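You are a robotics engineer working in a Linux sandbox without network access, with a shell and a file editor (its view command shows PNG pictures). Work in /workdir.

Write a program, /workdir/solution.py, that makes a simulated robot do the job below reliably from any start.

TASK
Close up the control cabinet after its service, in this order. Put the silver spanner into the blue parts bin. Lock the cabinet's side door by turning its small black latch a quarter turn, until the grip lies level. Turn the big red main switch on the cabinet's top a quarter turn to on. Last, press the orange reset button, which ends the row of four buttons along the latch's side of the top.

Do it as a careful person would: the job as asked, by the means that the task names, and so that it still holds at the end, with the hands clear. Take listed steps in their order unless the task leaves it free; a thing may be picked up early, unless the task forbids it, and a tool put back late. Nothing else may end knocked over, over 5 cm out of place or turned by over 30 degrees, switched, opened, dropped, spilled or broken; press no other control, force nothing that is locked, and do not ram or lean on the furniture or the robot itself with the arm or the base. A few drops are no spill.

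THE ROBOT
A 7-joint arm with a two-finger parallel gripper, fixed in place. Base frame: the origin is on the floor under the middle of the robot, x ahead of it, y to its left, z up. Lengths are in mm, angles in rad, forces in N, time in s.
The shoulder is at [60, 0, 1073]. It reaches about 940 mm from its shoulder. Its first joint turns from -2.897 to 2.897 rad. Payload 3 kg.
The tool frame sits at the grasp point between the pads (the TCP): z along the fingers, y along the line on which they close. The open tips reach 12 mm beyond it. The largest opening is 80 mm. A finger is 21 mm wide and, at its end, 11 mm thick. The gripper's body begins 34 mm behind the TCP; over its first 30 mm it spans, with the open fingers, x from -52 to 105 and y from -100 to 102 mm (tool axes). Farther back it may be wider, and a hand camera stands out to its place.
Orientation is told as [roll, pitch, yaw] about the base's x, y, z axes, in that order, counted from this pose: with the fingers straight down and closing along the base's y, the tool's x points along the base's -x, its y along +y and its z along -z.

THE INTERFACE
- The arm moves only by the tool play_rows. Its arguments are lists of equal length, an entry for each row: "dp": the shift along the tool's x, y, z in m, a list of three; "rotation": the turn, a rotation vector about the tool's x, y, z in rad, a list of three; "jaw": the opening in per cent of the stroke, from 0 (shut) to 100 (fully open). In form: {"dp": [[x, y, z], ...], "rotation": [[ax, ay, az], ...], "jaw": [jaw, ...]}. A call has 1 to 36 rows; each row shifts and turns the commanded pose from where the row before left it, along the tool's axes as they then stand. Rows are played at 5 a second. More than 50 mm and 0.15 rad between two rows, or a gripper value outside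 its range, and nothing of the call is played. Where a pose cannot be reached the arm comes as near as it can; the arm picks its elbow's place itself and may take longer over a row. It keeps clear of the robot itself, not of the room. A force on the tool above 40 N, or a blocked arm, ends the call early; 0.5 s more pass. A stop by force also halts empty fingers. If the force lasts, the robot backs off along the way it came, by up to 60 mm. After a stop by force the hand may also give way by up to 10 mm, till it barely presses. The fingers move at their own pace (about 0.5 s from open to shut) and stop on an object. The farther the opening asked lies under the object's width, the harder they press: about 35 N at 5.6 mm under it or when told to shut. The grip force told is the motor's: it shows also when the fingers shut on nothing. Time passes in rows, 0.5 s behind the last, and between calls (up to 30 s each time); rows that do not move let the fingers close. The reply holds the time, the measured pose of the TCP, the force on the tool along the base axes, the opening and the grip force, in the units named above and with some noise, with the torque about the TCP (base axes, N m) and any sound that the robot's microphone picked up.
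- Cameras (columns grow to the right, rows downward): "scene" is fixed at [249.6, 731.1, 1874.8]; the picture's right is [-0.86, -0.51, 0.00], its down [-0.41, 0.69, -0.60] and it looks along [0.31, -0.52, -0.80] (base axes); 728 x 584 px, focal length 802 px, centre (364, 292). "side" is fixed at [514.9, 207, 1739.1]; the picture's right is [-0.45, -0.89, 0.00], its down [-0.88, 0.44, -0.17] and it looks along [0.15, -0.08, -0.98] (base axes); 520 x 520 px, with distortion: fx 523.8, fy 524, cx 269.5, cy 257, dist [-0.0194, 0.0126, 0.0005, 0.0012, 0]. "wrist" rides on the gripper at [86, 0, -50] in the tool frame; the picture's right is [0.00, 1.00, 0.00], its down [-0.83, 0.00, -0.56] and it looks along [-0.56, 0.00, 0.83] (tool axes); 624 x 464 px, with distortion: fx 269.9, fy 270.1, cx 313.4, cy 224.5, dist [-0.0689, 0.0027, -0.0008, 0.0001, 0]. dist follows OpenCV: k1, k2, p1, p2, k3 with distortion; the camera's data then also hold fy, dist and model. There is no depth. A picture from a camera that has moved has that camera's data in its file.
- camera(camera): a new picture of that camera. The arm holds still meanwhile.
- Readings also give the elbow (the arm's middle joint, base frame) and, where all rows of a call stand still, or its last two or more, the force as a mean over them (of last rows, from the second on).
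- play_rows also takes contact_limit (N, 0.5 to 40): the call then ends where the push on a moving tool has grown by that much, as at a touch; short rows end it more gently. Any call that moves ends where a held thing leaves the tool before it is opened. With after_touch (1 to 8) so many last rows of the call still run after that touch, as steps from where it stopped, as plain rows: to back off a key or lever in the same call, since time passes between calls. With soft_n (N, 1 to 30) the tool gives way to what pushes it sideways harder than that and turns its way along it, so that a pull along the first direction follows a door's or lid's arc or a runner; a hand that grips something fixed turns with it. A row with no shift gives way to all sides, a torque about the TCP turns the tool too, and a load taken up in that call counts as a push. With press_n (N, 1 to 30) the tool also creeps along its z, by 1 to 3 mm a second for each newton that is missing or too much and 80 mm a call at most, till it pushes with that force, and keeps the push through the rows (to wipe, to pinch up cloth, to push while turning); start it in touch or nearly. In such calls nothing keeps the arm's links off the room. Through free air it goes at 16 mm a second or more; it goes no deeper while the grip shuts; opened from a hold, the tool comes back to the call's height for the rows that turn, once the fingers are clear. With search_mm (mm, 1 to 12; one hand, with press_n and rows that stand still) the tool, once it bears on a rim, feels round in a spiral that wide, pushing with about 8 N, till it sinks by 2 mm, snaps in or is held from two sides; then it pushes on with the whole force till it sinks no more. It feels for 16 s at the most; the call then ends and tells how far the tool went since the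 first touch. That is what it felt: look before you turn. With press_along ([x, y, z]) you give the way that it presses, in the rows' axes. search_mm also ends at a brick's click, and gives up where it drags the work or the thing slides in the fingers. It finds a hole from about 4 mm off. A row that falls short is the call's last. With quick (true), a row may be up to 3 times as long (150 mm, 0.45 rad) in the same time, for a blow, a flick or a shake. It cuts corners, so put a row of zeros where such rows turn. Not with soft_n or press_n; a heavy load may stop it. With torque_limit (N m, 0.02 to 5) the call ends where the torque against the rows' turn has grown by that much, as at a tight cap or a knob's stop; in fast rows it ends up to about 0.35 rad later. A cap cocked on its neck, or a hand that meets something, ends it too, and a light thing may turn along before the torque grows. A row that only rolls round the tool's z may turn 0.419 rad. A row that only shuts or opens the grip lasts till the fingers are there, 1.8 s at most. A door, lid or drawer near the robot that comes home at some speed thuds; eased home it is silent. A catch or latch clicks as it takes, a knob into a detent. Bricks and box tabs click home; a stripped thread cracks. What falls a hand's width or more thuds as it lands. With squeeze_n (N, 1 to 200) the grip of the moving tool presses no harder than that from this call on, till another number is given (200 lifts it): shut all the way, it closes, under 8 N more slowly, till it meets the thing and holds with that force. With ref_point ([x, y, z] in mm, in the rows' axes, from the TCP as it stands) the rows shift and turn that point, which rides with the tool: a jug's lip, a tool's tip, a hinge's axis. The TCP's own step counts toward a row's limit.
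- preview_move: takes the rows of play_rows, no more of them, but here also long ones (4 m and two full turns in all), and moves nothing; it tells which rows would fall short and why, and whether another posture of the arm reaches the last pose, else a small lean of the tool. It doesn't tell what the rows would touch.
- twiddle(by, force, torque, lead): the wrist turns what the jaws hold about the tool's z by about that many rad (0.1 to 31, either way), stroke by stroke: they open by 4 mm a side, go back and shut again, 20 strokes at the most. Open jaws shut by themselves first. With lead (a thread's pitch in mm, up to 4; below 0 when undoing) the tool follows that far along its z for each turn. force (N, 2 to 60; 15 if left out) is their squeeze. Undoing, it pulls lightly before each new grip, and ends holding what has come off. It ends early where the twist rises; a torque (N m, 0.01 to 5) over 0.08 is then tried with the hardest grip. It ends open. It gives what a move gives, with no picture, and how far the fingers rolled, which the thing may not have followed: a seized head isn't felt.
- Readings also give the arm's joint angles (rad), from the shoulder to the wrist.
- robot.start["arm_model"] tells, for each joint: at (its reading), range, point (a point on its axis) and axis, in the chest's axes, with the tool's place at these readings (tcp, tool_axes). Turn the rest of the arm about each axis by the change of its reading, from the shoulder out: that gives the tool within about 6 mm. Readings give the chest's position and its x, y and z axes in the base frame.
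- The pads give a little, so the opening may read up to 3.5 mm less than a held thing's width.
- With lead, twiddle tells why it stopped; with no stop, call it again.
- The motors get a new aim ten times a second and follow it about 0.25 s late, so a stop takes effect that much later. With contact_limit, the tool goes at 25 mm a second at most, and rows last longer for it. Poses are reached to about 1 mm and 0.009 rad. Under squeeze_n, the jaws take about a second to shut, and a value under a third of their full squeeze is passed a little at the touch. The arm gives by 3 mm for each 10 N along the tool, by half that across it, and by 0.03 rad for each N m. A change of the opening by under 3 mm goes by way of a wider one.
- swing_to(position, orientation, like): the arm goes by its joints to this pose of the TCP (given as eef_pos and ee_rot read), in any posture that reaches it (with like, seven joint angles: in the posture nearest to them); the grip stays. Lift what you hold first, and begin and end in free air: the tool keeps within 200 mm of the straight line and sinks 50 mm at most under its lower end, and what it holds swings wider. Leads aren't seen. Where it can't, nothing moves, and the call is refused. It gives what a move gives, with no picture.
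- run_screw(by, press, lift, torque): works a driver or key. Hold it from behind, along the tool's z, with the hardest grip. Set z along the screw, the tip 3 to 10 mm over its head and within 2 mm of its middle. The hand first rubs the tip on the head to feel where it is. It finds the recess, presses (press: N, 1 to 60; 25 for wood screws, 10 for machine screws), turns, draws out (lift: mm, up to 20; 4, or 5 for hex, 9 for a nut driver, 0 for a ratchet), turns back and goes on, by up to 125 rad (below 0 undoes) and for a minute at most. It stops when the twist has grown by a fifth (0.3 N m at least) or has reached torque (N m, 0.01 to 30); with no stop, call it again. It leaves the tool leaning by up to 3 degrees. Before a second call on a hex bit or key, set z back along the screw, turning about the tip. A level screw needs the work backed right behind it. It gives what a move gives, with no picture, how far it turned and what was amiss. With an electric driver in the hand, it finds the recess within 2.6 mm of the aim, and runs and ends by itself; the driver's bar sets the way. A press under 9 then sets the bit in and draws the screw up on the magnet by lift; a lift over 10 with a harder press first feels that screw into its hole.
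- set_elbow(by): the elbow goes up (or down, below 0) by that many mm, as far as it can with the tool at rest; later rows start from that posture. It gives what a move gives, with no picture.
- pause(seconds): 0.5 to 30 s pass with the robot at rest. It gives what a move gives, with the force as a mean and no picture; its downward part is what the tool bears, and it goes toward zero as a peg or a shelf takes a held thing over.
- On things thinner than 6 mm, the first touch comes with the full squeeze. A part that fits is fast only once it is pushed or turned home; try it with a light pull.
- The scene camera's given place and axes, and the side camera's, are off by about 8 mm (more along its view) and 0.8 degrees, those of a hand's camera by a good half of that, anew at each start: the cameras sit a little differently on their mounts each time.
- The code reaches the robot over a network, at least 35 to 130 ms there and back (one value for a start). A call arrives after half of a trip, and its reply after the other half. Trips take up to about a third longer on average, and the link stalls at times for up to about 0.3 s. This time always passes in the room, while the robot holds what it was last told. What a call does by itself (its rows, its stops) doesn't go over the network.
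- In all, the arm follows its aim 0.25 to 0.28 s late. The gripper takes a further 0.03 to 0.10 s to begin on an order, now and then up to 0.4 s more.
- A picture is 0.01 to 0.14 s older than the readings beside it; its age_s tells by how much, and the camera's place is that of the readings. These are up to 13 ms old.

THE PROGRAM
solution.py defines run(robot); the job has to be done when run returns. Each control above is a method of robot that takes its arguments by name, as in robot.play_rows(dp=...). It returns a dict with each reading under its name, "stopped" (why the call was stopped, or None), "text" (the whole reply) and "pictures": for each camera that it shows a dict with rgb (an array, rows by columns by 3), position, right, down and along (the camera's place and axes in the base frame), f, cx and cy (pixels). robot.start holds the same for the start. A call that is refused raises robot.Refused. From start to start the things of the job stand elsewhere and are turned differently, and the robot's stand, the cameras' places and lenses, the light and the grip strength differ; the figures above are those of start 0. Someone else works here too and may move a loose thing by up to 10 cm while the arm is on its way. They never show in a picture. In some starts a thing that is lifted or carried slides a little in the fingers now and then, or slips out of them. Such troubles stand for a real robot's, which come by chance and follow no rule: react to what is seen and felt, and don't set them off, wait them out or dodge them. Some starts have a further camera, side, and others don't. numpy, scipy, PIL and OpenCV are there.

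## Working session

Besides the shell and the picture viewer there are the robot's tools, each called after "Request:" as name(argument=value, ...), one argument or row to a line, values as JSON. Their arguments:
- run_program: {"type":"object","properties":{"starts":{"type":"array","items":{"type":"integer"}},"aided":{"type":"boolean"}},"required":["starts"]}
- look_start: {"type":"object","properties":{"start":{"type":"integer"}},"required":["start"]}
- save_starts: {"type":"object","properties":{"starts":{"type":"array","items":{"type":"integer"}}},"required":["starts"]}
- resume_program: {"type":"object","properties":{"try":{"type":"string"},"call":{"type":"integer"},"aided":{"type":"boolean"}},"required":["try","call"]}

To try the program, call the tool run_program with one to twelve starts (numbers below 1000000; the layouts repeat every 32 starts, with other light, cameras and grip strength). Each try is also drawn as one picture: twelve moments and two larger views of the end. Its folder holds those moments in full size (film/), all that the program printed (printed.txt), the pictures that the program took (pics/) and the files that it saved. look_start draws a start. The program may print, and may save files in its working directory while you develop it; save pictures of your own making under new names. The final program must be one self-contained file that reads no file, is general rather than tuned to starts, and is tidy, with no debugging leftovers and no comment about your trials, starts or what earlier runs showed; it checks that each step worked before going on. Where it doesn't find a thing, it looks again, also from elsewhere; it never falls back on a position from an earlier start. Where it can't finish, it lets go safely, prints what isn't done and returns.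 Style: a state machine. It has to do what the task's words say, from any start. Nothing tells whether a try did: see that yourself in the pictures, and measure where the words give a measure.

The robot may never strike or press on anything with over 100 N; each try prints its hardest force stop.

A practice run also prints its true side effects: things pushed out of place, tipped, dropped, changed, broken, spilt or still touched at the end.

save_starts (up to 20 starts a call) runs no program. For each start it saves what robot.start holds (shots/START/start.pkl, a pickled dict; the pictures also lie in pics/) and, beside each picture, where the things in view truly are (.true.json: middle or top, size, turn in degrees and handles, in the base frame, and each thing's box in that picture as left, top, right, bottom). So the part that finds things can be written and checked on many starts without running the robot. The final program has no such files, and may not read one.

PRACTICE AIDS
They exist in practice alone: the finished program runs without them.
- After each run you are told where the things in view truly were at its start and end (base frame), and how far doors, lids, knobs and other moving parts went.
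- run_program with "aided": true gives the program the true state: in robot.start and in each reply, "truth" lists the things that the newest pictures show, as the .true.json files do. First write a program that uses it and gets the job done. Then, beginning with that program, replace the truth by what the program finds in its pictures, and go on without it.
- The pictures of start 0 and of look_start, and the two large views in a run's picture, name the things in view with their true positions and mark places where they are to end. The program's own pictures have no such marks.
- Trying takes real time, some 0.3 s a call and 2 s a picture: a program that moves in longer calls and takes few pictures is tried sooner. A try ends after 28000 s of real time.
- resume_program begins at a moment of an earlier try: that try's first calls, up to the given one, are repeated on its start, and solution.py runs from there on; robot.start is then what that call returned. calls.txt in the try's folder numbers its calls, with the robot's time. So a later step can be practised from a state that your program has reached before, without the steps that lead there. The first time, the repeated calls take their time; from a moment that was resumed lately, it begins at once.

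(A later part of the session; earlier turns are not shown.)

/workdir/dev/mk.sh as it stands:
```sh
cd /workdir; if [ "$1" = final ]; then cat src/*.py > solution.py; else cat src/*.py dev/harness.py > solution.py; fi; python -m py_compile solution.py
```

Request:
run_program(
  starts=[256,257,258,259,260,261,262,263,264,265,266],
)

```text
start 256: the program ran to its end; ended at 204 s after 104 calls; force stops 0; side effects: none; picture: runs/050_start256/film.png
truly, at the start (base frame, mm): spanner middle [819.0, 150.0, 734.0], turned 117.0 degrees; parts bin middle [915.0, 245.0, 792.0], turned -135.0 degrees; cabinet latch middle [498.0, 122.0, 602.0], turned to 0.0 degrees (shut 0.0, open 90.0); main switch middle [623.0, 35.0, 753.0], turned to 0.0 degrees (shut 0.0, open 90.0); reset button middle [530.0, 75.0, 743.0], slid to -0.0 (shut 0.0, open 4.0)
truly, at the end (base frame, mm): spanner middle [939.0, 232.0, 738.0], turned 117.0 degrees; parts bin middle [915.0, 245.0, 792.0], turned -135.0 degrees; cabinet latch middle [496.0, 121.0, 600.0], turned to 89.8 degrees (shut 0.0, open 90.0); main switch middle [624.0, 33.0, 753.0], turned to 90.0 degrees (shut 0.0, open 90.0); reset button middle [530.0, 75.0, 743.0], slid to -0.0 (shut 0.0, open 4.0); belt stop button middle [561.0, 106.0, 738.0], slid to -0.0 (shut 0.0, open 4.0); belt back button middle [597.0, 142.0, 738.0], slid to -0.0 (shut 0.0, open 4.0); belt start button middle [632.0, 177.0, 738.0], slid to -0.0 (shut 0.0, open 4.0); vacuum on button middle [665.0, -59.0, 743.0], slid to -0.0 (shut 0.0, open 4.0); vacuum off button middle [696.0, -28.0, 738.0], slid to -0.0 (shut 0.0, open 4.0); lift down button middle [731.0, 7.0, 738.0], slid to -0.0 (shut 0.0, open 4.0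); lift up button middle [766.0, 43.0, 738.0], slid to -0.0 (shut 0.0, open 4.0); control pendant middle [529.0, -52.0, 602.0], turned -45.0 degrees; emergency stop middle [585.0, -168.0, 613.0], slid to 0.0 (shut 0.0, open 7.0)
truly, parts that move: cabinet latch turns from 0 (shut) to 90 (open) degrees: 0 at the start, 0 to 89.8 on the way, 89.8 at the end; main switch turns from 0 (shut) to 90 (open) degrees: 0 at the start, 0 to 90 on the way, 90 at the end; reset button slides from 0 (shut) to 4 (open) mm: -0 at the start, -0 to 4 on the way, -0 at the end; vacuum off button slides from 0 (shut) to 4 (open) mm: -0 at the start, -0 to -0 on the way, -0 at the end; vacuum on button slides from 0 (shut) to 4 (open) mm: -0 at the start, -0 to -0 on the way, -0 at the end; lift down button slides from 0 (shut) to 4 (open) mm: -0 at the start, -0 to -0 on the way, -0 at the end; belt stop button slides from 0 (shut) to 4 (open) mm: -0 at the start, -0 to -0 on the way, -0 at the end; belt back button slides from 0 (shut) to 4 (open) mm: -0 at the start, -0 to -0 on the way, -0 at the end
FIND_CABINET
CALIBRATE
SURVEY
CHOOSE
DRAG
SURVEY
CHOOSE
GRASP
STOW
CHECK_BIN
RETURN_BIN
REACH_LATCH
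TURN_LATCH
TURN_LATCH
REACH_SWITCH
TURN_SWITCH
TURN_SWITCH
PRESS_RESET
The cabinet is closed up.

start 257: the program ran to its end; ended at 219 s after 103 calls; force stops 0; side effects: none; picture: runs/050_start257/film.png
truly, at the start (base frame, mm): spanner middle [606.0, 444.0, 734.0], turned -179.0 degrees; parts bin middle [661.0, 650.0, 792.0], turned -177.0 degrees; cabinet latch middle [516.0, 188.0, 602.0], turned to 0.0 degrees (shut 0.0, open 90.0); main switch middle [666.0, 215.0, 753.0], turned to 0.0 degrees (shut 0.0, open 90.0); reset button middle [572.0, 178.0, 743.0], slid to -0.0 (shut 0.0, open 4.0)
truly, at the end (base frame, mm): spanner middle [642.0, 654.0, 738.0], turned 114.0 degrees; parts bin middle [661.0, 650.0, 792.0], turned -177.0 degrees; cabinet latch middle [516.0, 186.0, 600.0], turned to 89.9 degrees (shut 0.0, open 90.0); main switch middle [668.0, 215.0, 753.0], turned to 90.0 degrees (shut 0.0, open 90.0); reset button middle [572.0, 178.0, 743.0], slid to -0.0 (shut 0.0, open 4.0); belt stop button middle [572.0, 222.0, 738.0], slid to -0.0 (shut 0.0, open 4.0); belt back button middle [572.0, 272.0, 738.0], slid to -0.0 (shut 0.0, open 4.0); belt start button middle [572.0, 322.0, 738.0], slid to -0.0 (shut 0.0, open 4.0); vacuum on button middle [762.0, 178.0, 743.0], slid to -0.0 (shut 0.0, open 4.0); vacuum off button middle [762.0, 222.0, 738.0], slid to -0.0 (shut 0.0, open 4.0); lift down button middle [762.0, 272.0, 738.0], slid to -0.0 (shut 0.0, open 4.0); lift up button middle [762.0, 322.0, 738.0], slid to -0.0 (shut 0.0, open 4.0); control pendant middle [661.0, 88.0, 602.0], turned 0.0 degrees; emergency stop middle [783.0, 44.0, 613.0], slid to 0.0 (shut 0.0, open 7.0)
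truly, parts that move: cabinet latch turns from 0 (shut) to 90 (open) degrees: 0 at the start, 0 to 89.9 on the way, 89.9 at the end; main switch turns from 0 (shut) to 90 (open) degrees: 0 at the start, 0 to 90 on the way, 90 at the end; reset button slides from 0 (shut) to 4 (open) mm: -0 at the start, -0 to 4 on the way, -0 at the end; belt stop button slides from 0 (shut) to 4 (open) mm: -0 at the start, -0 to -0 on the way, -0 at the end; vacuum off button slides from 0 (shut) to 4 (open) mm: -0 at the start, -0 to -0 on the way, -0 at the end; vacuum on button slides from 0 (shut) to 4 (open) mm: -0 at the start, -0 to -0 on the way, -0 at the end; belt back button slides from 0 (shut) to 4 (open) mm: -0 at the start, -0 to -0 on the way, -0 at the end; lift down button slides from 0 (shut) to 4 (open) mm: -0 at the start, -0 to -0 on the way, -0 at the end
FIND_CABINET
CALIBRATE
SURVEY
CHOOSE
DRAG
SURVEY
CHOOSE
GRASP
STOW
CHECK_BIN
RETURN_BIN
REACH_LATCH
TURN_LATCH
TURN_LATCH
REACH_SWITCH
TURN_SWITCH
TURN_SWITCH
PRESS_RESET
The cabinet is closed up.

start 258: the program ran to its end; ended at 347 s after 169 calls; force stops 0; side effects: none; picture: runs/050_start258/film.png
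truly, at the start (base frame, mm): spanner middle [743.0, 59.0, 734.0], turned 165.0 degrees; parts bin middle [899.0, 169.0, 792.0], turned 32.0 degrees; cabinet latch middle [498.0, -19.0, 602.0], turned to 0.0 degrees (shut 0.0, open 90.0); main switch middle [623.0, -107.0, 753.0], turned to 0.0 degrees (shut 0.0, open 90.0); reset button middle [530.0, -66.0, 743.0], slid to -0.0 (shut 0.0, open 4.0)
truly, at the end (base frame, mm): spanner middle [911.0, 166.0, 738.0], turned -43.0 degrees; parts bin middle [899.0, 169.0, 792.0], turned 32.0 degrees; cabinet latch middle [496.0, -21.0, 600.0], turned to 89.9 degrees (shut 0.0, open 90.0); main switch middle [624.0, -108.0, 753.0], turned to 90.0 degrees (shut 0.0, open 90.0); reset button middle [530.0, -66.0, 743.0], slid to -0.0 (shut 0.0, open 4.0); belt stop button middle [561.0, -35.0, 738.0], slid to -0.0 (shut 0.0, open 4.0); belt back button middle [597.0, 0.0, 738.0], slid to -0.0 (shut 0.0, open 4.0); belt start button middle [632.0, 36.0, 738.0], slid to -0.0 (shut 0.0, open 4.0); vacuum on button middle [665.0, -201.0, 743.0], slid to -0.0 (shut 0.0, open 4.0); vacuum off button middle [696.0, -169.0, 738.0], slid to -0.0 (shut 0.0, open 4.0); lift down button middle [731.0, -134.0, 738.0], slid to -0.0 (shut 0.0, open 4.0); lift up button middle [767.0, -99.0, 738.0], slid to -0.0 (shut 0.0, open 4.0); control pendant middle [529.0, -193.0, 602.0], turned -45.0 degrees; emergency stop middle [585.0, -310.0, 613.0], slid to 0.0 (shut 0.0, open 7.0)
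truly, parts that move: cabinet latch turns from 0 (shut) to 90 (open) degrees: 0 at the start, 0 to 89.9 on the way, 89.9 at the end; main switch turns from 0 (shut) to 90 (open) degrees: 0 at the start, 0 to 90 on the way, 90 at the end; reset button slides from 0 (shut) to 4 (open) mm: -0 at the start, -0 to 3.2 on the way, -0 at the end; vacuum off button slides from 0 (shut) to 4 (open) mm: -0 at the start, -0 to -0 on the way, -0 at the end; vacuum on button slides from 0 (shut) to 4 (open) mm: -0 at the start, -0 to -0 on the way, -0 at the end; belt stop button slides from 0 (shut) to 4 (open) mm: -0 at the start, -0 to -0 on the way, -0 at the end; lift down button slides from 0 (shut) to 4 (open) mm: -0 at the start, -0 to -0 on the way, -0 at the end; belt back button slides from 0 (shut) to 4 (open) mm: -0 at the start, -0 to -0 on the way, -0 at the end
FIND_CABINET
CALIBRATE
SURVEY
CHOOSE
GRASP
SURVEY
CHOOSE
DRAG
SURVEY
CHOOSE
GRASP
STOW
CHECK_BIN
SURVEY
CHOOSE
GRASP
STOW
CHECK_BIN
RETURN_BIN
REACH_LATCH
TURN_LATCH
TURN_LATCH
REACH_SWITCH
TURN_SWITCH
TURN_SWITCH
PRESS_RESET
The cabinet is closed up.

start 259: the program ran to its end; ended at 149 s after 73 calls; force stops 0; side effects: none; picture: runs/050_start259/film.png
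truly, at the start (base frame, mm): spanner middle [167.0, 752.0, 734.0], turned -97.0 degrees; parts bin middle [13.0, 885.0, 792.0], turned 111.0 degrees; cabinet latch middle [232.0, 498.0, 602.0], turned to 0.0 degrees (shut 0.0, open 90.0); main switch middle [319.0, 623.0, 753.0], turned to 0.0 degrees (shut 0.0, open 90.0); reset button middle [279.0, 530.0, 743.0], slid to -0.0 (shut 0.0, open 4.0); belt stop button middle [248.0, 561.0, 738.0], slid to -0.0 (shut 0.0, open 4.0); belt back button middle [212.0, 597.0, 738.0], slid to -0.0 (shut 0.0, open 4.0); belt start button middle [177.0, 632.0, 738.0], slid to -0.0 (shut 0.0, open 4.0)
truly, at the end (base frame, mm): spanner middle [29.0, 883.0, 738.0], turned 23.0 degrees; parts bin middle [13.0, 885.0, 792.0], turned 111.0 degrees; cabinet latch middle [233.0, 496.0, 600.0], turned to 89.8 degrees (shut 0.0, open 90.0); main switch middle [320.0, 624.0, 753.0], turned to 90.0 degrees (shut 0.0, open 90.0); reset button middle [279.0, 530.0, 743.0], slid to -0.0 (shut 0.0, open 4.0); belt stop button middle [248.0, 561.0, 738.0], slid to -0.0 (shut 0.0, open 4.0); belt back button middle [212.0, 597.0, 738.0], slid to -0.0 (shut 0.0, open 4.0); belt start button middle [177.0, 632.0, 738.0], slid to -0.0 (shut 0.0, open 4.0); vacuum on button middle [413.0, 665.0, 743.0], slid to -0.0 (shut 0.0, open 4.0); vacuum off button middle [382.0, 696.0, 738.0], slid to -0.0 (shut 0.0, open 4.0); lift down button middle [347.0, 731.0, 738.0], slid to -0.0 (shut 0.0, open 4.0); lift up button middle [311.0, 766.0, 738.0], slid to -0.0 (shut 0.0, open 4.0); control pendant middle [406.0, 529.0, 602.0], turned 45.0 degrees; emergency stop middle [522.0, 585.0, 613.0], slid to 0.0 (shut 0.0, open 7.0)
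truly, parts that move: cabinet latch turns from 0 (shut) to 90 (open) degrees: 0 at the start, 0 to 89.8 on the way, 89.8 at the end; main switch turns from 0 (shut) to 90 (open) degrees: 0 at the start, 0 to 90 on the way, 90 at the end; reset button slides from 0 (shut) to 4 (open) mm: -0 at the start, -0 to 4 on the way, -0 at the end; belt stop button slides from 0 (shut) to 4 (open) mm: -0 at the start, -0 to -0 on the way, -0 at the end; belt back button slides from 0 (shut) to 4 (open) mm: -0 at the start, -0 to -0 on the way, -0 at the end; belt start button slides from 0 (shut) to 4 (open) mm: -0 at the start, -0 to -0 on the way, -0 at the end; vacuum off button slides from 0 (shut) to 4 (open) mm: -0 at the start, -0 to -0 on the way, -0 at the end; vacuum on button slides from 0 (shut) to 4 (open) mm: -0 at the start, -0 to -0 on the way, -0 at the end
FIND_CABINET
CALIBRATE
SURVEY
CHOOSE
GRASP
STOW
CHECK_BIN
RETURN_BIN
REACH_LATCH
TURN_LATCH
TURN_LATCH
REACH_SWITCH
TURN_SWITCH
TURN_SWITCH
PRESS_RESET
The cabinet is closed up.

start 260: the program ran to its end; ended at 193 s after 97 calls; force stops 0; side effects: none; picture: runs/050_start260/film.png
truly, at the start (base frame, mm): spanner middle [465.0, 660.0, 734.0], turned 0.0 degrees; parts bin middle [422.0, 835.0, 792.0], turned 6.0 degrees; cabinet latch middle [266.0, 438.0, 602.0], turned to 0.0 degrees (shut 0.0, open 90.0); main switch middle [416.0, 465.0, 753.0], turned to 0.0 degrees (shut 0.0, open 90.0); reset button middle [322.0, 428.0, 743.0], slid to -0.0 (shut 0.0, open 4.0); belt stop button middle [322.0, 472.0, 738.0], slid to -0.0 (shut 0.0, open 4.0); belt back button middle [322.0, 522.0, 738.0], slid to -0.0 (shut 0.0, open 4.0); belt start button middle [322.0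, 572.0, 738.0], slid to -0.0 (shut 0.0, open 4.0)
truly, at the end (base frame, mm): spanner middle [421.0, 922.0, 738.0], turned -94.0 degrees; parts bin middle [404.0, 904.0, 792.0], turned 6.0 degrees; cabinet latch middle [266.0, 436.0, 600.0], turned to 89.8 degrees (shut 0.0, open 90.0); main switch middle [418.0, 465.0, 753.0], turned to 90.0 degrees (shut 0.0, open 90.0); reset button middle [322.0, 428.0, 743.0], slid to -0.0 (shut 0.0, open 4.0); belt stop button middle [322.0, 472.0, 738.0], slid to -0.0 (shut 0.0, open 4.0); belt back button middle [322.0, 522.0, 738.0], slid to -0.0 (shut 0.0, open 4.0); belt start button middle [322.0, 572.0, 738.0], slid to -0.0 (shut 0.0, open 4.0); vacuum on button middle [512.0, 428.0, 743.0], slid to -0.0 (shut 0.0, open 4.0); vacuum off button middle [512.0, 472.0, 738.0], slid to -0.0 (shut 0.0, open 4.0); lift down button middle [512.0, 522.0, 738.0], slid to -0.0 (shut 0.0, open 4.0); lift up button middle [512.0, 572.0, 738.0], slid to -0.0 (shut 0.0, open 4.0); control pendant middle [411.0, 338.0, 602.0], turned 0.0 degrees; emergency stop middle [533.0, 294.0, 613.0], slid to 0.0 (shut 0.0, open 7.0)
truly, parts that move: cabinet latch turns from 0 (shut) to 90 (open) degrees: 0 at the start, 0 to 89.8 on the way, 89.8 at the end; main switch turns from 0 (shut) to 90 (open) degrees: 0 at the start, 0 to 90 on the way, 90 at the end; reset button slides from 0 (shut) to 4 (open) mm: -0 at the start, -0 to 4 on the way, -0 at the end; belt stop button slides from 0 (shut) to 4 (open) mm: -0 at the start, -0 to -0 on the way, -0 at the end; belt back button slides from 0 (shut) to 4 (open) mm: -0 at the start, -0 to -0 on the way, -0 at the end; belt start button slides from 0 (shut) to 4 (open) mm: -0 at the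 start, -0 to -0 on the way, -0 at the end; vacuum off button slides from 0 (shut) to 4 (open) mm: -0 at the start, -0 to -0 on the way, -0 at the end; lift down button slides from 0 (shut) to 4 (open) mm: -0 at the start, -0 to -0 on the way, -0 at the end
FIND_CABINET
CALIBRATE
SURVEY
CHOOSE
SLIDE_BIN
SURVEY
CHOOSE
GRASP
STOW
CHECK_BIN
RETURN_BIN
REACH_LATCH
TURN_LATCH
TURN_LATCH
REACH_SWITCH
TURN_SWITCH
TURN_SWITCH
PRESS_RESET
The cabinet is closed up.

start 261: the program ran to its end; ended at 222 s after 111 calls; force stops 0; side effects: none; picture: runs/050_start261/film.png
truly, at the start (base frame, mm): spanner middle [323.0, 710.0, 734.0], turned 0.0 degrees; parts bin middle [334.0, 885.0, 792.0], turned -54.0 degrees; cabinet latch middle [216.0, 488.0, 602.0], turned to 0.0 degrees (shut 0.0, open 90.0); main switch middle [366.0, 515.0, 753.0], turned to 0.0 degrees (shut 0.0, open 90.0); reset button middle [272.0, 478.0, 743.0], slid to -0.0 (shut 0.0, open 4.0); belt stop button middle [272.0, 522.0, 738.0], slid to -0.0 (shut 0.0, open 4.0)
truly, at the end (base frame, mm): spanner middle [347.0, 897.0, 738.0], turned 37.0 degrees; parts bin middle [334.0, 885.0, 792.0], turned -54.0 degrees; cabinet latch middle [216.0, 486.0, 600.0], turned to 90.0 degrees (shut 0.0, open 90.0); main switch middle [368.0, 515.0, 753.0], turned to 90.0 degrees (shut 0.0, open 90.0); reset button middle [272.0, 478.0, 743.0], slid to -0.0 (shut 0.0, open 4.0); belt stop button middle [272.0, 522.0, 738.0], slid to -0.0 (shut 0.0, open 4.0); belt back button middle [272.0, 572.0, 738.0], slid to -0.0 (shut 0.0, open 4.0); belt start button middle [272.0, 622.0, 738.0], slid to -0.0 (shut 0.0, open 4.0); vacuum on button middle [462.0, 478.0, 743.0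], slid to -0.0 (shut 0.0, open 4.0); vacuum off button middle [462.0, 522.0, 738.0], slid to -0.0 (shut 0.0, open 4.0); lift down button middle [462.0, 572.0, 738.0], slid to -0.0 (shut 0.0, open 4.0); lift up button middle [462.0, 622.0, 738.0], slid to -0.0 (shut 0.0, open 4.0); control pendant middle [361.0, 388.0, 602.0], turned 0.0 degrees; emergency stop middle [483.0, 344.0, 613.0], slid to 0.0 (shut 0.0, open 7.0)
truly, parts that move: cabinet latch turns from 0 (shut) to 90 (open) degrees: 0 at the start, 0 to 90 on the way, 90 at the end; main switch turns from 0 (shut) to 90 (open) degrees: 0 at the start, 0 to 90 on the way, 90 at the end; reset button slides from 0 (shut) to 4 (open) mm: -0 at the start, -0 to 4 on the way, -0 at the end; belt stop button slides from 0 (shut) to 4 (open) mm: -0 at the start, -0 to -0 on the way, -0 at the end; belt back button slides from 0 (shut) to 4 (open) mm: -0 at the start, -0 to -0 on the way, -0 at the end; vacuum off button slides from 0 (shut) to 4 (open) mm: -0 at the start, -0 to -0 on the way, -0 at the end; vacuum on button slides from 0 (shut) to 4 (open) mm: -0 at the start, -0 to -0 on the way, -0 at the end; lift down button slides from 0 (shut) to 4 (open) mm: -0 at the start, -0 to -0 on the way, -0 at the end
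FIND_CABINET
CALIBRATE
SURVEY
CHOOSE
DRAG
SURVEY
CHOOSE
GRASP
STOW
CHECK_BIN
RETURN_BIN
REACH_LATCH
TURN_LATCH
TURN_LATCH
REACH_SWITCH
TURN_SWITCH
TURN_SWITCH
PRESS_RESET
The cabinet is closed up.

start 262: the program ran to its end; ended at 262 s after 126 calls; force stops 0; side effects: none; picture: runs/050_start262/film.png
truly, at the start (base frame, mm): spanner middle [420.0, 629.0, 734.0], turned 0.0 degrees; parts bin middle [457.0, 815.0, 792.0], turned 38.0 degrees; cabinet latch middle [266.0, 438.0, 602.0], turned to 0.0 degrees (shut 0.0, open 90.0); main switch middle [416.0, 465.0, 753.0], turned to 0.0 degrees (shut 0.0, open 90.0); reset button middle [322.0, 428.0, 743.0], slid to -0.0 (shut 0.0, open 4.0); belt stop button middle [322.0, 472.0, 738.0], slid to -0.0 (shut 0.0, open 4.0); vacuum on button middle [512.0, 428.0, 743.0], slid to -0.0 (shut 0.0, open 4.0); belt back button middle [322.0, 522.0, 738.0], slid to -0.0 (shut 0.0, open 4.0); vacuum off button middle [512.0, 472.0, 738.0], slid to -0.0 (shut 0.0, open 4.0); lift down button middle [512.0, 522.0, 738.0], slid to -0.0 (shut 0.0, open 4.0); belt start button middle [322.0, 572.0, 738.0], slid to -0.0 (shut 0.0, open 4.0)
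truly, at the end (base frame, mm): spanner middle [432.0, 826.0, 738.0], turned -41.0 degrees; parts bin middle [457.0, 815.0, 792.0], turned 38.0 degrees; cabinet latch middle [266.0, 436.0, 600.0], turned to 89.9 degrees (shut 0.0, open 90.0); main switch middle [418.0, 465.0, 753.0], turned to 90.0 degrees (shut 0.0, open 90.0); reset button middle [322.0, 428.0, 743.0], slid to -0.0 (shut 0.0, open 4.0); belt stop button middle [322.0, 472.0, 738.0], slid to -0.0 (shut 0.0, open 4.0); belt back button middle [322.0, 522.0, 738.0], slid to -0.0 (shut 0.0, open 4.0); belt start button middle [322.0, 572.0, 738.0], slid to -0.0 (shut 0.0, open 4.0); vacuum on button middle [512.0, 428.0, 743.0], slid to -0.0 (shut 0.0, open 4.0); vacuum off button middle [512.0, 472.0, 738.0], slid to -0.0 (shut 0.0, open 4.0); lift down button middle [512.0, 522.0, 738.0], slid to -0.0 (shut 0.0, open 4.0); lift up button middle [512.0, 572.0, 738.0], slid to -0.0 (shut 0.0, open 4.0); control pendant middle [411.0, 338.0, 602.0], turned 0.0 degrees; emergency stop middle [533.0, 294.0, 613.0], slid to 0.0 (shut 0.0, open 7.0)
truly, parts that move: cabinet latch turns from 0 (shut) to 90 (open) degrees: 0 at the start, 0 to 89.9 on the way, 89.9 at the end; main switch turns from 0 (shut) to 90 (open) degrees: 0 at the start, 0 to 90 on the way, 90 at the end; reset button slides from 0 (shut) to 4 (open) mm: -0 at the start, -0 to 4 on the way, -0 at the end; belt stop button slides from 0 (shut) to 4 (open) mm: -0 at the start, -0 to -0 on the way, -0 at the end; vacuum on button slides from 0 (shut) to 4 (open) mm: -0 at the start, -0 to -0 on the way, -0 at the end; belt back button slides from 0 (shut) to 4 (open) mm: -0 at the start, -0 to -0 on the way, -0 at the end; vacuum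 off button slides from 0 (shut) to 4 (open) mm: -0 at the start, -0 to -0 on the way, -0 at the end; lift down button slides from 0 (shut) to 4 (open) mm: -0 at the start, -0 to -0 on the way, -0 at the end
FIND_CABINET
CALIBRATE
SURVEY
CHOOSE
DRAG
SURVEY
CHOOSE
DRAG
SURVEY
CHOOSE
GRASP
STOW
CHECK_BIN
RETURN_BIN
REACH_LATCH
TURN_LATCH
TURN_LATCH
REACH_SWITCH
TURN_SWITCH
TURN_SWITCH
PRESS_RESET
The cabinet is closed up.

start 263: the program ran to its end; ended at 203 s after 104 calls; force stops 1, the hardest at 40 N; side effects: none; picture: runs/050_start263/film.png
truly, at the start (base frame, mm): spanner middle [800.0, 27.0, 734.0], turned -54.0 degrees; parts bin middle [873.0, 171.0, 792.0], turned 34.0 degrees; cabinet latch middle [498.0, -20.0, 602.0], turned to -0.0 degrees (shut 0.0, open 90.0); main switch middle [623.0, -107.0, 753.0], turned to 0.0 degrees (shut 0.0, open 90.0); reset button middle [530.0, -66.0, 743.0], slid to -0.0 (shut 0.0, open 4.0); belt stop button middle [561.0, -35.0, 738.0], slid to -0.0 (shut 0.0, open 4.0); vacuum on button middle [665.0, -201.0, 743.0], slid to -0.0 (shut 0.0, open 4.0); belt back button middle [597.0, 0.0, 738.0], slid to -0.0 (shut 0.0, open 4.0)
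truly, at the end (base frame, mm): spanner middle [883.0, 166.0, 738.0], turned -40.0 degrees; parts bin middle [875.0, 173.0, 793.0], turned 35.0 degrees; cabinet latch middle [496.0, -21.0, 600.0], turned to 89.9 degrees (shut 0.0, open 90.0); main switch middle [624.0, -108.0, 753.0], turned to 90.0 degrees (shut 0.0, open 90.0); reset button middle [530.0, -66.0, 743.0], slid to -0.0 (shut 0.0, open 4.0); belt stop button middle [561.0, -35.0, 738.0], slid to -0.0 (shut 0.0, open 4.0); belt back button middle [597.0, 0.0, 738.0], slid to -0.0 (shut 0.0, open 4.0); belt start button middle [632.0, 35.0, 738.0], slid to -0.0 (shut 0.0, open 4.0); vacuum on button middle [665.0, -201.0, 743.0], slid to -0.0 (shut 0.0, open 4.0); vacuum off button middle [696.0, -170.0, 738.0], slid to -0.0 (shut 0.0, open 4.0); lift down button middle [731.0, -134.0, 738.0], slid to -0.0 (shut 0.0, open 4.0); lift up button middle [767.0, -99.0, 738.0], slid to -0.0 (shut 0.0, open 4.0); control pendant middle [529.0, -193.0, 602.0], turned -45.0 degrees; pendant power button middle [600.0, -295.0, 667.0], slid to -0.0 (shut 0.0, open 3.0); emergency stop middle [585.0, -310.0, 613.0], slid to 0.0 (shut 0.0, open 7.0)
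truly, parts that move: cabinet latch turns from 0 (shut) to 90 (open) degrees: -0 at the start, -0 to 89.9 on the way, 89.9 at the end; main switch turns from 0 (shut) to 90 (open) degrees: 0 at the start, 0 to 90 on the way, 90 at the end; reset button slides from 0 (shut) to 4 (open) mm: -0 at the start, -0 to 4 on the way, -0 at the end; belt stop button slides from 0 (shut) to 4 (open) mm: -0 at the start, -0 to -0 on the way, -0 at the end; vacuum on button slides from 0 (shut) to 4 (open) mm: -0 at the start, -0 to -0 on the way, -0 at the end; belt back button slides from 0 (shut) to 4 (open) mm: -0 at the start, -0 to -0 on the way, -0 at the end; vacuum off button slides from 0 (shut) to 4 (open) mm: -0 at the start, -0 to -0 on the way, -0 at the end; lift down button slides from 0 (shut) to 4 (open) mm: -0 at the start, -0 to -0 on the way, -0 at the end
FIND_CABINET
CALIBRATE
SURVEY
CHOOSE
DRAG
SURVEY
CHOOSE
GRASP
STOW
CHECK_BIN
RETURN_BIN
REACH_LATCH
TURN_LATCH
TURN_LATCH
REACH_SWITCH
TURN_SWITCH
TURN_SWITCH
PRESS_RESET
The cabinet is closed up.

start 264: the program ran to its end; ended at 215 s after 112 calls; force stops 0; side effects: none; picture: runs/050_start264/film.png
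truly, at the start (base frame, mm): spanner middle [693.0, 510.0, 734.0], turned 0.0 degrees; parts bin middle [644.0, 685.0, 792.0], turned -126.0 degrees; cabinet latch middle [516.0, 288.0, 602.0], turned to 0.0 degrees (shut 0.0, open 90.0); main switch middle [666.0, 315.0, 753.0], turned to 0.0 degrees (shut 0.0, open 90.0); reset button middle [572.0, 278.0, 743.0], slid to -0.0 (shut 0.0, open 4.0); belt stop button middle [572.0, 322.0, 738.0], slid to -0.0 (shut 0.0, open 4.0)
truly, at the end (base frame, mm): spanner middle [637.0, 684.0, 738.0], turned -17.0 degrees; parts bin middle [644.0, 685.0, 793.0], turned -126.0 degrees; cabinet latch middle [516.0, 286.0, 600.0], turned to 89.8 degrees (shut 0.0, open 90.0); main switch middle [668.0, 315.0, 753.0], turned to 90.0 degrees (shut 0.0, open 90.0); reset button middle [572.0, 278.0, 743.0], slid to -0.0 (shut 0.0, open 4.0); belt stop button middle [572.0, 322.0, 738.0], slid to -0.0 (shut 0.0, open 4.0); belt back button middle [572.0, 372.0, 738.0], slid to -0.0 (shut 0.0, open 4.0); belt start button middle [572.0, 422.0, 738.0], slid to -0.0 (shut 0.0, open 4.0); vacuum on button middle [762.0, 278.0, 743.0], slid to -0.0 (shut 0.0, open 4.0); vacuum off button middle [762.0, 322.0, 738.0], slid to -0.0 (shut 0.0, open 4.0); lift down button middle [762.0, 372.0, 738.0], slid to -0.0 (shut 0.0, open 4.0); lift up button middle [762.0, 422.0, 738.0], slid to -0.0 (shut 0.0, open 4.0); control pendant middle [661.0, 188.0, 602.0], turned 0.0 degrees; emergency stop middle [783.0, 144.0, 613.0], slid to 0.0 (shut 0.0, open 7.0)
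truly, parts that move: cabinet latch turns from 0 (shut) to 90 (open) degrees: 0 at the start, 0 to 89.8 on the way, 89.8 at the end; main switch turns from 0 (shut) to 90 (open) degrees: 0 at the start, 0 to 90 on the way, 90 at the end; reset button slides from 0 (shut) to 4 (open) mm: -0 at the start, -0 to 4 on the way, -0 at the end; belt stop button slides from 0 (shut) to 4 (open) mm: -0 at the start, -0 to -0 on the way, -0 at the end; vacuum off button slides from 0 (shut) to 4 (open) mm: -0 at the start, -0 to -0 on the way, -0 at the end; vacuum on button slides from 0 (shut) to 4 (open) mm: -0 at the start, -0 to -0 on the way, -0 at the end; lift down button slides from 0 (shut) to 4 (open) mm: -0 at the start, -0 to -0 on the way, -0 at the end; belt back button slides from 0 (shut) to 4 (open) mm: -0 at the start, -0 to -0 on the way, -0 at the end
FIND_CABINET
CALIBRATE
SURVEY
CHOOSE
DRAG
SURVEY
CHOOSE
GRASP
STOW
CHECK_BIN
RETURN_BIN
REACH_LATCH
TURN_LATCH
TURN_LATCH
REACH_SWITCH
TURN_SWITCH
TURN_SWITCH
PRESS_RESET
The cabinet is closed up.

start 265: the program ran to its end; ended at 244 s after 128 calls; force stops 0; side effects: none; picture: runs/050_start265/film.png
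truly, at the start (base frame, mm): spanner middle [620.0, 426.0, 734.0], turned 0.0 degrees; parts bin middle [647.0, 532.0, 792.0], turned -89.0 degrees; cabinet latch middle [466.0, 238.0, 602.0], turned to 0.0 degrees (shut 0.0, open 90.0); main switch middle [616.0, 265.0, 753.0], turned to 0.0 degrees (shut 0.0, open 90.0); reset button middle [522.0, 228.0, 743.0], slid to -0.0 (shut 0.0, open 4.0)
truly, at the end (base frame, mm): spanner middle [659.0, 536.0, 738.0], turned 18.0 degrees; parts bin middle [651.0, 533.0, 792.0], turned -90.0 degrees; cabinet latch middle [466.0, 236.0, 600.0], turned to 89.9 degrees (shut 0.0, open 90.0); main switch middle [618.0, 265.0, 753.0], turned to 90.0 degrees (shut 0.0, open 90.0); reset button middle [522.0, 228.0, 743.0], slid to -0.0 (shut 0.0, open 4.0); belt stop button middle [522.0, 272.0, 738.0], slid to -0.0 (shut 0.0, open 4.0); belt back button middle [522.0, 322.0, 738.0], slid to -0.0 (shut 0.0, open 4.0); belt start button middle [522.0, 372.0, 738.0], slid to -0.0 (shut 0.0, open 4.0); vacuum on button middle [712.0, 228.0, 743.0], slid to -0.0 (shut 0.0, open 4.0); vacuum off button middle [712.0, 272.0, 738.0], slid to -0.0 (shut 0.0, open 4.0); lift down button middle [712.0, 322.0, 738.0], slid to -0.0 (shut 0.0, open 4.0); lift up button middle [712.0, 372.0, 738.0], slid to -0.0 (shut 0.0, open 4.0); control pendant middle [611.0, 138.0, 602.0], turned 0.0 degrees; pendant power button middle [733.0, 116.0, 667.0], slid to -0.0 (shut 0.0, open 3.0); emergency stop middle [733.0, 94.0, 613.0], slid to 0.0 (shut 0.0, open 7.0)
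truly, parts that move: cabinet latch turns from 0 (shut) to 90 (open) degrees: 0 at the start, 0 to 89.9 on the way, 89.9 at the end; main switch turns from 0 (shut) to 90 (open) degrees: 0 at the start, 0 to 90 on the way, 90 at the end; reset button slides from 0 (shut) to 4 (open) mm: -0 at the start, -0 to 4 on the way, -0 at the end; belt stop button slides from 0 (shut) to 4 (open) mm: -0 at the start, -0 to -0 on the way, -0 at the end; belt back button slides from 0 (shut) to 4 (open) mm: -0 at the start, -0 to -0 on the way, -0 at the end; vacuum off button slides from 0 (shut) to 4 (open) mm: -0 at the start, -0 to -0 on the way, -0 at the end; lift down button slides from 0 (shut) to 4 (open) mm: -0 at the start, -0 to -0 on the way, -0 at the end; vacuum on button slides from 0 (shut) to 4 (open) mm: -0 at the start, -0 to -0 on the way, -0 at the end
FIND_CABINET
CALIBRATE
SURVEY
CHOOSE
SLIDE_BIN
SURVEY
CHOOSE
GRASP
STOW
CHECK_BIN
RETURN_BIN
CHECK_BIN
RETURN_BIN
REACH_LATCH
TURN_LATCH
TURN_LATCH
REACH_SWITCH
TURN_SWITCH
TURN_SWITCH
PRESS_RESET
The cabinet is closed up.

start 266: the program ran to its end; ended at 224 s after 110 calls; force stops 0; side effects: none; picture: runs/050_start266/film.png
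truly, at the start (base frame, mm): spanner middle [750.0, -51.0, 734.0], turned -9.0 degrees; parts bin middle [915.0, 33.0, 792.0], turned -135.0 degrees; cabinet latch middle [498.0, -90.0, 602.0], turned to 0.0 degrees (shut 0.0, open 90.0); main switch middle [623.0, -177.0, 753.0], turned to 0.0 degrees (shut 0.0, open 90.0); reset button middle [530.0, -137.0, 743.0], slid to -0.0 (shut 0.0, open 4.0)
truly, at the end (base frame, mm): spanner middle [899.0, 22.0, 738.0], turned -73.0 degrees; parts bin middle [915.0, 33.0, 792.0], turned -135.0 degrees; cabinet latch middle [496.0, -91.0, 600.0], turned to 90.0 degrees (shut 0.0, open 90.0); main switch middle [624.0, -179.0, 753.0], turned to 90.0 degrees (shut 0.0, open 90.0); reset button middle [530.0, -137.0, 743.0], slid to -0.0 (shut 0.0, open 4.0); belt stop button middle [561.0, -106.0, 738.0], slid to -0.0 (shut 0.0, open 4.0); belt back button middle [597.0, -70.0, 738.0], slid to -0.0 (shut 0.0, open 4.0); belt start button middle [632.0, -35.0, 738.0], slid to -0.0 (shut 0.0, open 4.0); vacuum on button middle [665.0, -271.0, 743.0], slid to -0.0 (shut 0.0, open 4.0); vacuum off button middle [696.0, -240.0, 738.0], slid to -0.0 (shut 0.0, open 4.0); lift down button middle [731.0, -205.0, 738.0], slid to -0.0 (shut 0.0, open 4.0); lift up button middle [767.0, -169.0, 738.0], slid to -0.0 (shut 0.0, open 4.0); control pendant middle [529.0, -264.0, 602.0], turned -45.0 degrees; emergency stop middle [585.0, -381.0, 613.0], slid to 0.0 (shut 0.0, open 7.0)
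truly, parts that move: cabinet latch turns from 0 (shut) to 90 (open) degrees: 0 at the start, 0 to 90 on the way, 90 at the end; main switch turns from 0 (shut) to 90 (open) degrees: 0 at the start, 0 to 90 on the way, 90 at the end; reset button slides from 0 (shut) to 4 (open) mm: -0 at the start, -0 to 4 on the way, -0 at the end; vacuum off button slides from 0 (shut) to 4 (open) mm: -0 at the start, -0 to -0 on the way, -0 at the end; vacuum on button slides from 0 (shut) to 4 (open) mm: -0 at the start, -0 to -0 on the way, -0 at the end; belt stop button slides from 0 (shut) to 4 (open) mm: -0 at the start, -0 to -0 on the way, -0 at the end; lift down button slides from 0 (shut) to 4 (open) mm: -0 at the start, -0 to -0 on the way, -0 at the end; belt back button slides from 0 (shut) to 4 (open) mm: -0 at the start, -0 to -0 on the way, -0 at the end
FIND_CABINET
CALIBRATE
SURVEY
CHOOSE
GRASP
STOW
CHECK_BIN
SURVEY
CHOOSE
PLUCK
STOW
CHECK_BIN
RETURN_BIN
REACH_LATCH
TURN_LATCH
TURN_LATCH
REACH_SWITCH
TURN_SWITCH
TURN_SWITCH
PRESS_RESET
The cabinet is closed up.
```

```bash
cd /workdir && cat dev/harness.py | head -80; cat dev/g.sh; tail -12 runs/050_start258/calls.txt; sh dev/mk.sh
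```

```text
# ======== development harness
import pickle as _pk, sys as _sys
_LOG=[]; _LAST={}; _OUT=open('trace.txt','w'); _print=print; _brief=[]
def print(*a): _print(*a,file=_OUT,flush=True); _brief.append(' '.join(map(str,a)))
def _t(*a): _print('     ',*a,file=_OUT,flush=True)
np.set_printoptions(suppress=True,linewidth=200,precision=2)
class _Robot:
    def __init__(s,r): s.r=r; s.start=r.start; s.Refused=r.Refused; s.job=None
    def __getattr__(s,name):
        def call(**kw):
            try: r=getattr(s.r,name)(**kw)
            except s.r.Refused as e: _t('REFUSED',name,e); _brief.append('REFUSED'); raise
            J=s.job
            if name=='camera':
                T={t['name']:t for t in r.get('truth',[])}; F=J.arm.frame; out=[]
                for n in('spanner','parts bin'):
                    if n in T: out.append((n,np.append(apply(np.linalg.inv(F),T[n]['centre']),[T[n]['yaw']-np.degrees(np.arctan2(F[1,0],F[0,0])),T[n]['tilt']]).round()))
                for n in('spanner','parts bin'):
                    if n in T:
                        c=np.array(T[n]['centre']); k=_LAST.get(n,c); _LAST[n]=c
                        if np.linalg.norm(c-k)>6 and (n!='spanner' or J.held is None): out.append(f' MOVED {n} {(c-k).round()}'); _brief.append(f'[{n[-3:]}{np.linalg.norm(c-k):.0f}]')
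                _LOG.append(dict(state=[b for b in _brief if b.isupper() and b not in('SHORT','THUD','REFUSED')][-1],caller=_sys._getframe(2).f_code.co_name,pic=r['pictures'][kw['camera']],truth=T,frame=F,mount=J.mount,bin=J.bin,spanner=J.spanner and J.spanner.place,pose=J.arm.pose,held=J.held))
                _t('pic',len(_LOG)-1,*out)
            elif name=='preview_move': _t('preview',r.get('would fall short'))
            else:
                p=np.linalg.inv(J.arm.frame)@measured_pose(r); T={t['name']:t for t in r.get('truth',[])}; ex=''
                if J.held is not None and 'spanner' in T:
                    c=apply(np.linalg.inv(measured_pose(r)),T['spanner']['centre']); ex=f"inhand {c.round()} vs {apply(J.held,[0,0,4]).round()} tilt {T['spanner']['tilt']} vs {np.degrees(np.arccos(np.clip((p@J.held)[2,2],-1,1))):.0f}"
                for n in('spanner','parts bin'):
                    if n in T:
                        c=np.array(T[n]['centre']); k=_LAST.get(n,c); _LAST[n]=c
                        if np.linalg.norm(c-k)>6 and (n!='spanner' or J.held is None): ex+=f' MOVED {n} {(c-k).round()}'; _brief.append(f'[{n[-3:]}{np.linalg.norm(c-k):.0f}]')
                skip=('mean f','time_s','eef_pos','ee_rot','ft_','opening','grip_force','joint','elbow','chest')
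                _t(name[:5],len(kw.get('dp',[])),{k:v for k,v in kw.items() if k in('contact_limit','press_n','torque_limit','squeeze_n')} or '',p[:3,3].round(1),'F',r['ft_force'],'T',round(float(np.linalg.norm(r['ft_torque'])),2),'open',r['opening'],*(['G',r['grip_force']] if r['grip_force']>3 else []),'q',np.round(r['joint angles'],1),'t',r['time_s'],[l[:130] for l in r['text'].split('\n') if not l.startswith(skip)] or '',ex)
                if 'thud' in r['text']: _brief.append('THUD')
                if 'out of reach' in r['text']: _brief.append('SHORT')
            return r
        return call
def _spy(name,fmt=lambda r:r):
    f=globals()[name]
    def g(*a,**k):
        r=f(*a,**k)
        if _sys._getframe(1).f_code.co_name!='<genexpr>': _t(name,fmt(r))
        return r
    globals()[name]=g
for _n in('find_bin','bin_moved','spanner_in_bin','read_grip'): _spy(_n)
_spy('find_spanner',lambda s:(s.place,s.outline.height,round(float(s.fit),2),round(float(s.share),2)))
_spy('fit_propped_spanner',lambda r:r if r is None else r.round())
_spy('plan_for_propped',lambda p:p and (p.action.name,p.pose[:3,3],p.pose[:3,2],p.shift))
_spy('plan_for',lambda p:p and (p.action.name,p.pose[:3,3],p.pose[:3,2],p.shift))
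def run(robot):
    if 'arm_model' not in robot.start: robot.start['arm_model']=_pk.load(open('/workdir/shots/0/start.pkl','rb'))['arm_model']; _print('no model')
    r=_Robot(robot); r.job=Job(r)
    try: r.job.run()
    finally:
        _pk.dump(_LOG,open('log.pkl','wb')); _print(' '.join(_brief).replace('FIND_CABINET CALIBRATE SURVEY CHOOSE','..').replace('RETURN_BIN REACH_LATCH TURN_LATCH TURN_LATCH REACH_SWITCH TURN_SWITCH TURN_SWITCH PRESS_RESET The cabinet is closed up.','..ok'))
# g.sh run pattern nth count [width]
grep -v "bin_moved False" /workdir/runs/$1/trace.txt | sed "s/'stops so far[^']*',\? \?//; s/\[\]//" | sed 's/ q \[[^]]*\]//; s/ T [0-9.]*//; s/ t [0-9.]*//; s/array//g; s/\[.stopped in row \([0-9]*\): the force on the tool changed[^]]*\]/TOUCH\1/; s/; the commanded pose[^]]*//; s/contact_limit/cl/; s/  */ /g' | grep -v "^ swing\|^ play_ 2 \[[^]]*\] F [^]]*\] open [0-9.]*\( G [0-9.]*\)\? *$" | awk "/$2/{c++} c>=$3" | awk '!(/^ pic/ && p==substr($0,index($0,"("))){print} /^ pic/{p=substr($0,index($0,"("))}' | head -$4 | cut -c1-${5:-170}
158 329.0 s play_rows
159 330.2 s play_rows
160 330.2 s camera
161 332.2 s play_rows
162 333.7 s swing_to
163 334.7 s play_rows
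164 336.5 s play_rows
165 337.4 s play_rows
166 339.4 s play_rows
167 343.2 s play_rows
168 345.6 s play_rows
169 346.5 s play_rows
```

Request:
run_program(
  starts=[258,260,263],
  aided=true,
)

```text
start 258: the program ran to its end; ended at 233 s after 118 calls; force stops 0; side effects: none; picture: runs/051_start258/film.png
truly, at the start (base frame, mm): spanner middle [743.0, 59.0, 734.0], turned 165.0 degrees; parts bin middle [899.0, 169.0, 792.0], turned 32.0 degrees; cabinet latch middle [498.0, -19.0, 602.0], turned to 0.0 degrees (shut 0.0, open 90.0); main switch middle [623.0, -107.0, 753.0], turned to 0.0 degrees (shut 0.0, open 90.0); reset button middle [530.0, -66.0, 743.0], slid to -0.0 (shut 0.0, open 4.0)
truly, at the end (base frame, mm): spanner middle [915.0, 160.0, 738.0], turned 140.0 degrees; parts bin middle [899.0, 169.0, 792.0], turned 32.0 degrees; cabinet latch middle [496.0, -21.0, 600.0], turned to 90.0 degrees (shut 0.0, open 90.0); main switch middle [624.0, -108.0, 753.0], turned to 90.0 degrees (shut 0.0, open 90.0); reset button middle [530.0, -66.0, 743.0], slid to -0.0 (shut 0.0, open 4.0); belt stop button middle [561.0, -35.0, 738.0], slid to -0.0 (shut 0.0, open 4.0); belt back button middle [597.0, 0.0, 738.0], slid to -0.0 (shut 0.0, open 4.0); belt start button middle [632.0, 36.0, 738.0], slid to -0.0 (shut 0.0, open 4.0); vacuum on button middle [665.0, -201.0, 743.0], slid to -0.0 (shut 0.0, open 4.0); vacuum off button middle [696.0, -169.0, 738.0], slid to -0.0 (shut 0.0, open 4.0); lift down button middle [731.0, -134.0, 738.0], slid to -0.0 (shut 0.0, open 4.0); lift up button middle [767.0, -99.0, 738.0], slid to -0.0 (shut 0.0, open 4.0); control pendant middle [529.0, -193.0, 602.0], turned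 -45.0 degrees; emergency stop middle [585.0, -310.0, 613.0], slid to 0.0 (shut 0.0, open 7.0)
truly, parts that move: cabinet latch turns from 0 (shut) to 90 (open) degrees: 0 at the start, 0 to 90 on the way, 90 at the end; main switch turns from 0 (shut) to 90 (open) degrees: 0 at the start, 0 to 90 on the way, 90 at the end; reset button slides from 0 (shut) to 4 (open) mm: -0 at the start, -0 to 4 on the way, -0 at the end; vacuum off button slides from 0 (shut) to 4 (open) mm: -0 at the start, -0 to -0 on the way, -0 at the end; vacuum on button slides from 0 (shut) to 4 (open) mm: -0 at the start, -0 to -0 on the way, -0 at the end; belt stop button slides from 0 (shut) to 4 (open) mm: -0 at the start, -0 to -0 on the way, -0 at the end; lift down button slides from 0 (shut) to 4 (open) mm: -0 at the start, -0 to -0 on the way, -0 at the end; belt back button slides from 0 (shut) to 4 (open) mm: -0 at the start, -0 to -0 on the way, -0 at the end
.. GRASP STOW THUD CHECK_BIN SURVEY CHOOSE GRASP STOW [ner115] CHECK_BIN ..ok

start 260: the program ran to its end; ended at 191 s after 97 calls; force stops 0; side effects: none; picture: runs/051_start260/film.png
truly, at the start (base frame, mm): spanner middle [465.0, 660.0, 734.0], turned 0.0 degrees; parts bin middle [422.0, 835.0, 792.0], turned 6.0 degrees; cabinet latch middle [266.0, 438.0, 602.0], turned to 0.0 degrees (shut 0.0, open 90.0); main switch middle [416.0, 465.0, 753.0], turned to 0.0 degrees (shut 0.0, open 90.0); reset button middle [322.0, 428.0, 743.0], slid to -0.0 (shut 0.0, open 4.0); belt stop button middle [322.0, 472.0, 738.0], slid to -0.0 (shut 0.0, open 4.0); belt back button middle [322.0, 522.0, 738.0], slid to -0.0 (shut 0.0, open 4.0); belt start button middle [322.0, 572.0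, 738.0], slid to -0.0 (shut 0.0, open 4.0)
truly, at the end (base frame, mm): spanner middle [384.0, 894.0, 738.0], turned -84.0 degrees; parts bin middle [380.0, 886.0, 792.0], turned 8.0 degrees; cabinet latch middle [266.0, 436.0, 600.0], turned to 89.9 degrees (shut 0.0, open 90.0); main switch middle [418.0, 465.0, 753.0], turned to 90.0 degrees (shut 0.0, open 90.0); reset button middle [322.0, 428.0, 743.0], slid to -0.0 (shut 0.0, open 4.0); belt stop button middle [322.0, 472.0, 738.0], slid to -0.0 (shut 0.0, open 4.0); belt back button middle [322.0, 522.0, 738.0], slid to -0.0 (shut 0.0, open 4.0); belt start button middle [322.0, 572.0, 738.0], slid to -0.0 (shut 0.0, open 4.0); vacuum on button middle [512.0, 428.0, 743.0], slid to -0.0 (shut 0.0, open 4.0); vacuum off button middle [512.0, 472.0, 738.0], slid to -0.0 (shut 0.0, open 4.0); lift down button middle [512.0, 522.0, 738.0], slid to -0.0 (shut 0.0, open 4.0); lift up button middle [512.0, 572.0, 738.0], slid to -0.0 (shut 0.0, open 4.0); control pendant middle [411.0, 338.0, 602.0], turned 0.0 degrees; emergency stop middle [533.0, 294.0, 613.0], slid to 0.0 (shut 0.0, open 7.0)
truly, parts that move: cabinet latch turns from 0 (shut) to 90 (open) degrees: 0 at the start, 0 to 89.9 on the way, 89.9 at the end; main switch turns from 0 (shut) to 90 (open) degrees: 0 at the start, 0 to 90 on the way, 90 at the end; reset button slides from 0 (shut) to 4 (open) mm: -0 at the start, -0 to 4 on the way, -0 at the end; belt stop button slides from 0 (shut) to 4 (open) mm: -0 at the start, -0 to -0 on the way, -0 at the end; belt back button slides from 0 (shut) to 4 (open) mm: -0 at the start, -0 to -0 on the way, -0 at the end; belt start button slides from 0 (shut) to 4 (open) mm: -0 at the start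, -0 to -0 on the way, -0 at the end; vacuum off button slides from 0 (shut) to 4 (open) mm: -0 at the start, -0 to -0 on the way, -0 at the end; lift down button slides from 0 (shut) to 4 (open) mm: -0 at the start, -0 to -0 on the way, -0 at the end
.. SLIDE_BIN [bin66] SURVEY CHOOSE GRASP STOW [ner128] CHECK_BIN ..ok

start 263: the program ran to its end; ended at 200 s after 104 calls; force stops 0; side effects: none; picture: runs/051_start263/film.png
truly, at the start (base frame, mm): spanner middle [800.0, 27.0, 734.0], turned -54.0 degrees; parts bin middle [873.0, 171.0, 792.0], turned 34.0 degrees; cabinet latch middle [498.0, -20.0, 602.0], turned to -0.0 degrees (shut 0.0, open 90.0); main switch middle [623.0, -107.0, 753.0], turned to 0.0 degrees (shut 0.0, open 90.0); reset button middle [530.0, -66.0, 743.0], slid to -0.0 (shut 0.0, open 4.0); belt stop button middle [561.0, -35.0, 738.0], slid to -0.0 (shut 0.0, open 4.0); vacuum on button middle [665.0, -201.0, 743.0], slid to -0.0 (shut 0.0, open 4.0); belt back button middle [597.0, 0.0, 738.0], slid to -0.0 (shut 0.0, open 4.0)
truly, at the end (base frame, mm): spanner middle [876.0, 168.0, 738.0], turned -41.0 degrees; parts bin middle [873.0, 171.0, 793.0], turned 34.0 degrees; cabinet latch middle [496.0, -21.0, 600.0], turned to 89.8 degrees (shut 0.0, open 90.0); main switch middle [624.0, -108.0, 753.0], turned to 90.0 degrees (shut 0.0, open 90.0); reset button middle [530.0, -66.0, 743.0], slid to -0.0 (shut 0.0, open 4.0); belt stop button middle [561.0, -35.0, 738.0], slid to -0.0 (shut 0.0, open 4.0); belt back button middle [597.0, 0.0, 738.0], slid to -0.0 (shut 0.0, open 4.0); belt start button middle [632.0, 35.0, 738.0], slid to -0.0 (shut 0.0, open 4.0); vacuum on button middle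 [665.0, -201.0, 743.0], slid to -0.0 (shut 0.0, open 4.0); vacuum off button middle [696.0, -170.0, 738.0], slid to -0.0 (shut 0.0, open 4.0); lift down button middle [731.0, -134.0, 738.0], slid to -0.0 (shut 0.0, open 4.0); lift up button middle [767.0, -99.0, 738.0], slid to -0.0 (shut 0.0, open 4.0); control pendant middle [529.0, -193.0, 602.0], turned -45.0 degrees; pendant power button middle [600.0, -295.0, 667.0], slid to -0.0 (shut 0.0, open 3.0); emergency stop middle [585.0, -310.0, 613.0], slid to 0.0 (shut 0.0, open 7.0)
truly, parts that move: cabinet latch turns from 0 (shut) to 90 (open) degrees: -0 at the start, -0 to 89.8 on the way, 89.8 at the end; main switch turns from 0 (shut) to 90 (open) degrees: 0 at the start, 0 to 90 on the way, 90 at the end; reset button slides from 0 (shut) to 4 (open) mm: -0 at the start, -0 to 4 on the way, -0 at the end; belt stop button slides from 0 (shut) to 4 (open) mm: -0 at the start, -0 to -0 on the way, -0 at the end; vacuum on button slides from 0 (shut) to 4 (open) mm: -0 at the start, -0 to -0 on the way, -0 at the end; belt back button slides from 0 (shut) to 4 (open) mm: -0 at the start, -0 to -0 on the way, -0 at the end; vacuum off button slides from 0 (shut) to 4 (open) mm: -0 at the start, -0 to -0 on the way, -0 at the end; lift down button slides from 0 (shut) to 4 (open) mm: -0 at the start, -0 to -0 on the way, -0 at the end
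.. DRAG [ner49] SURVEY CHOOSE GRASP STOW [ner93] CHECK_BIN ..ok
```

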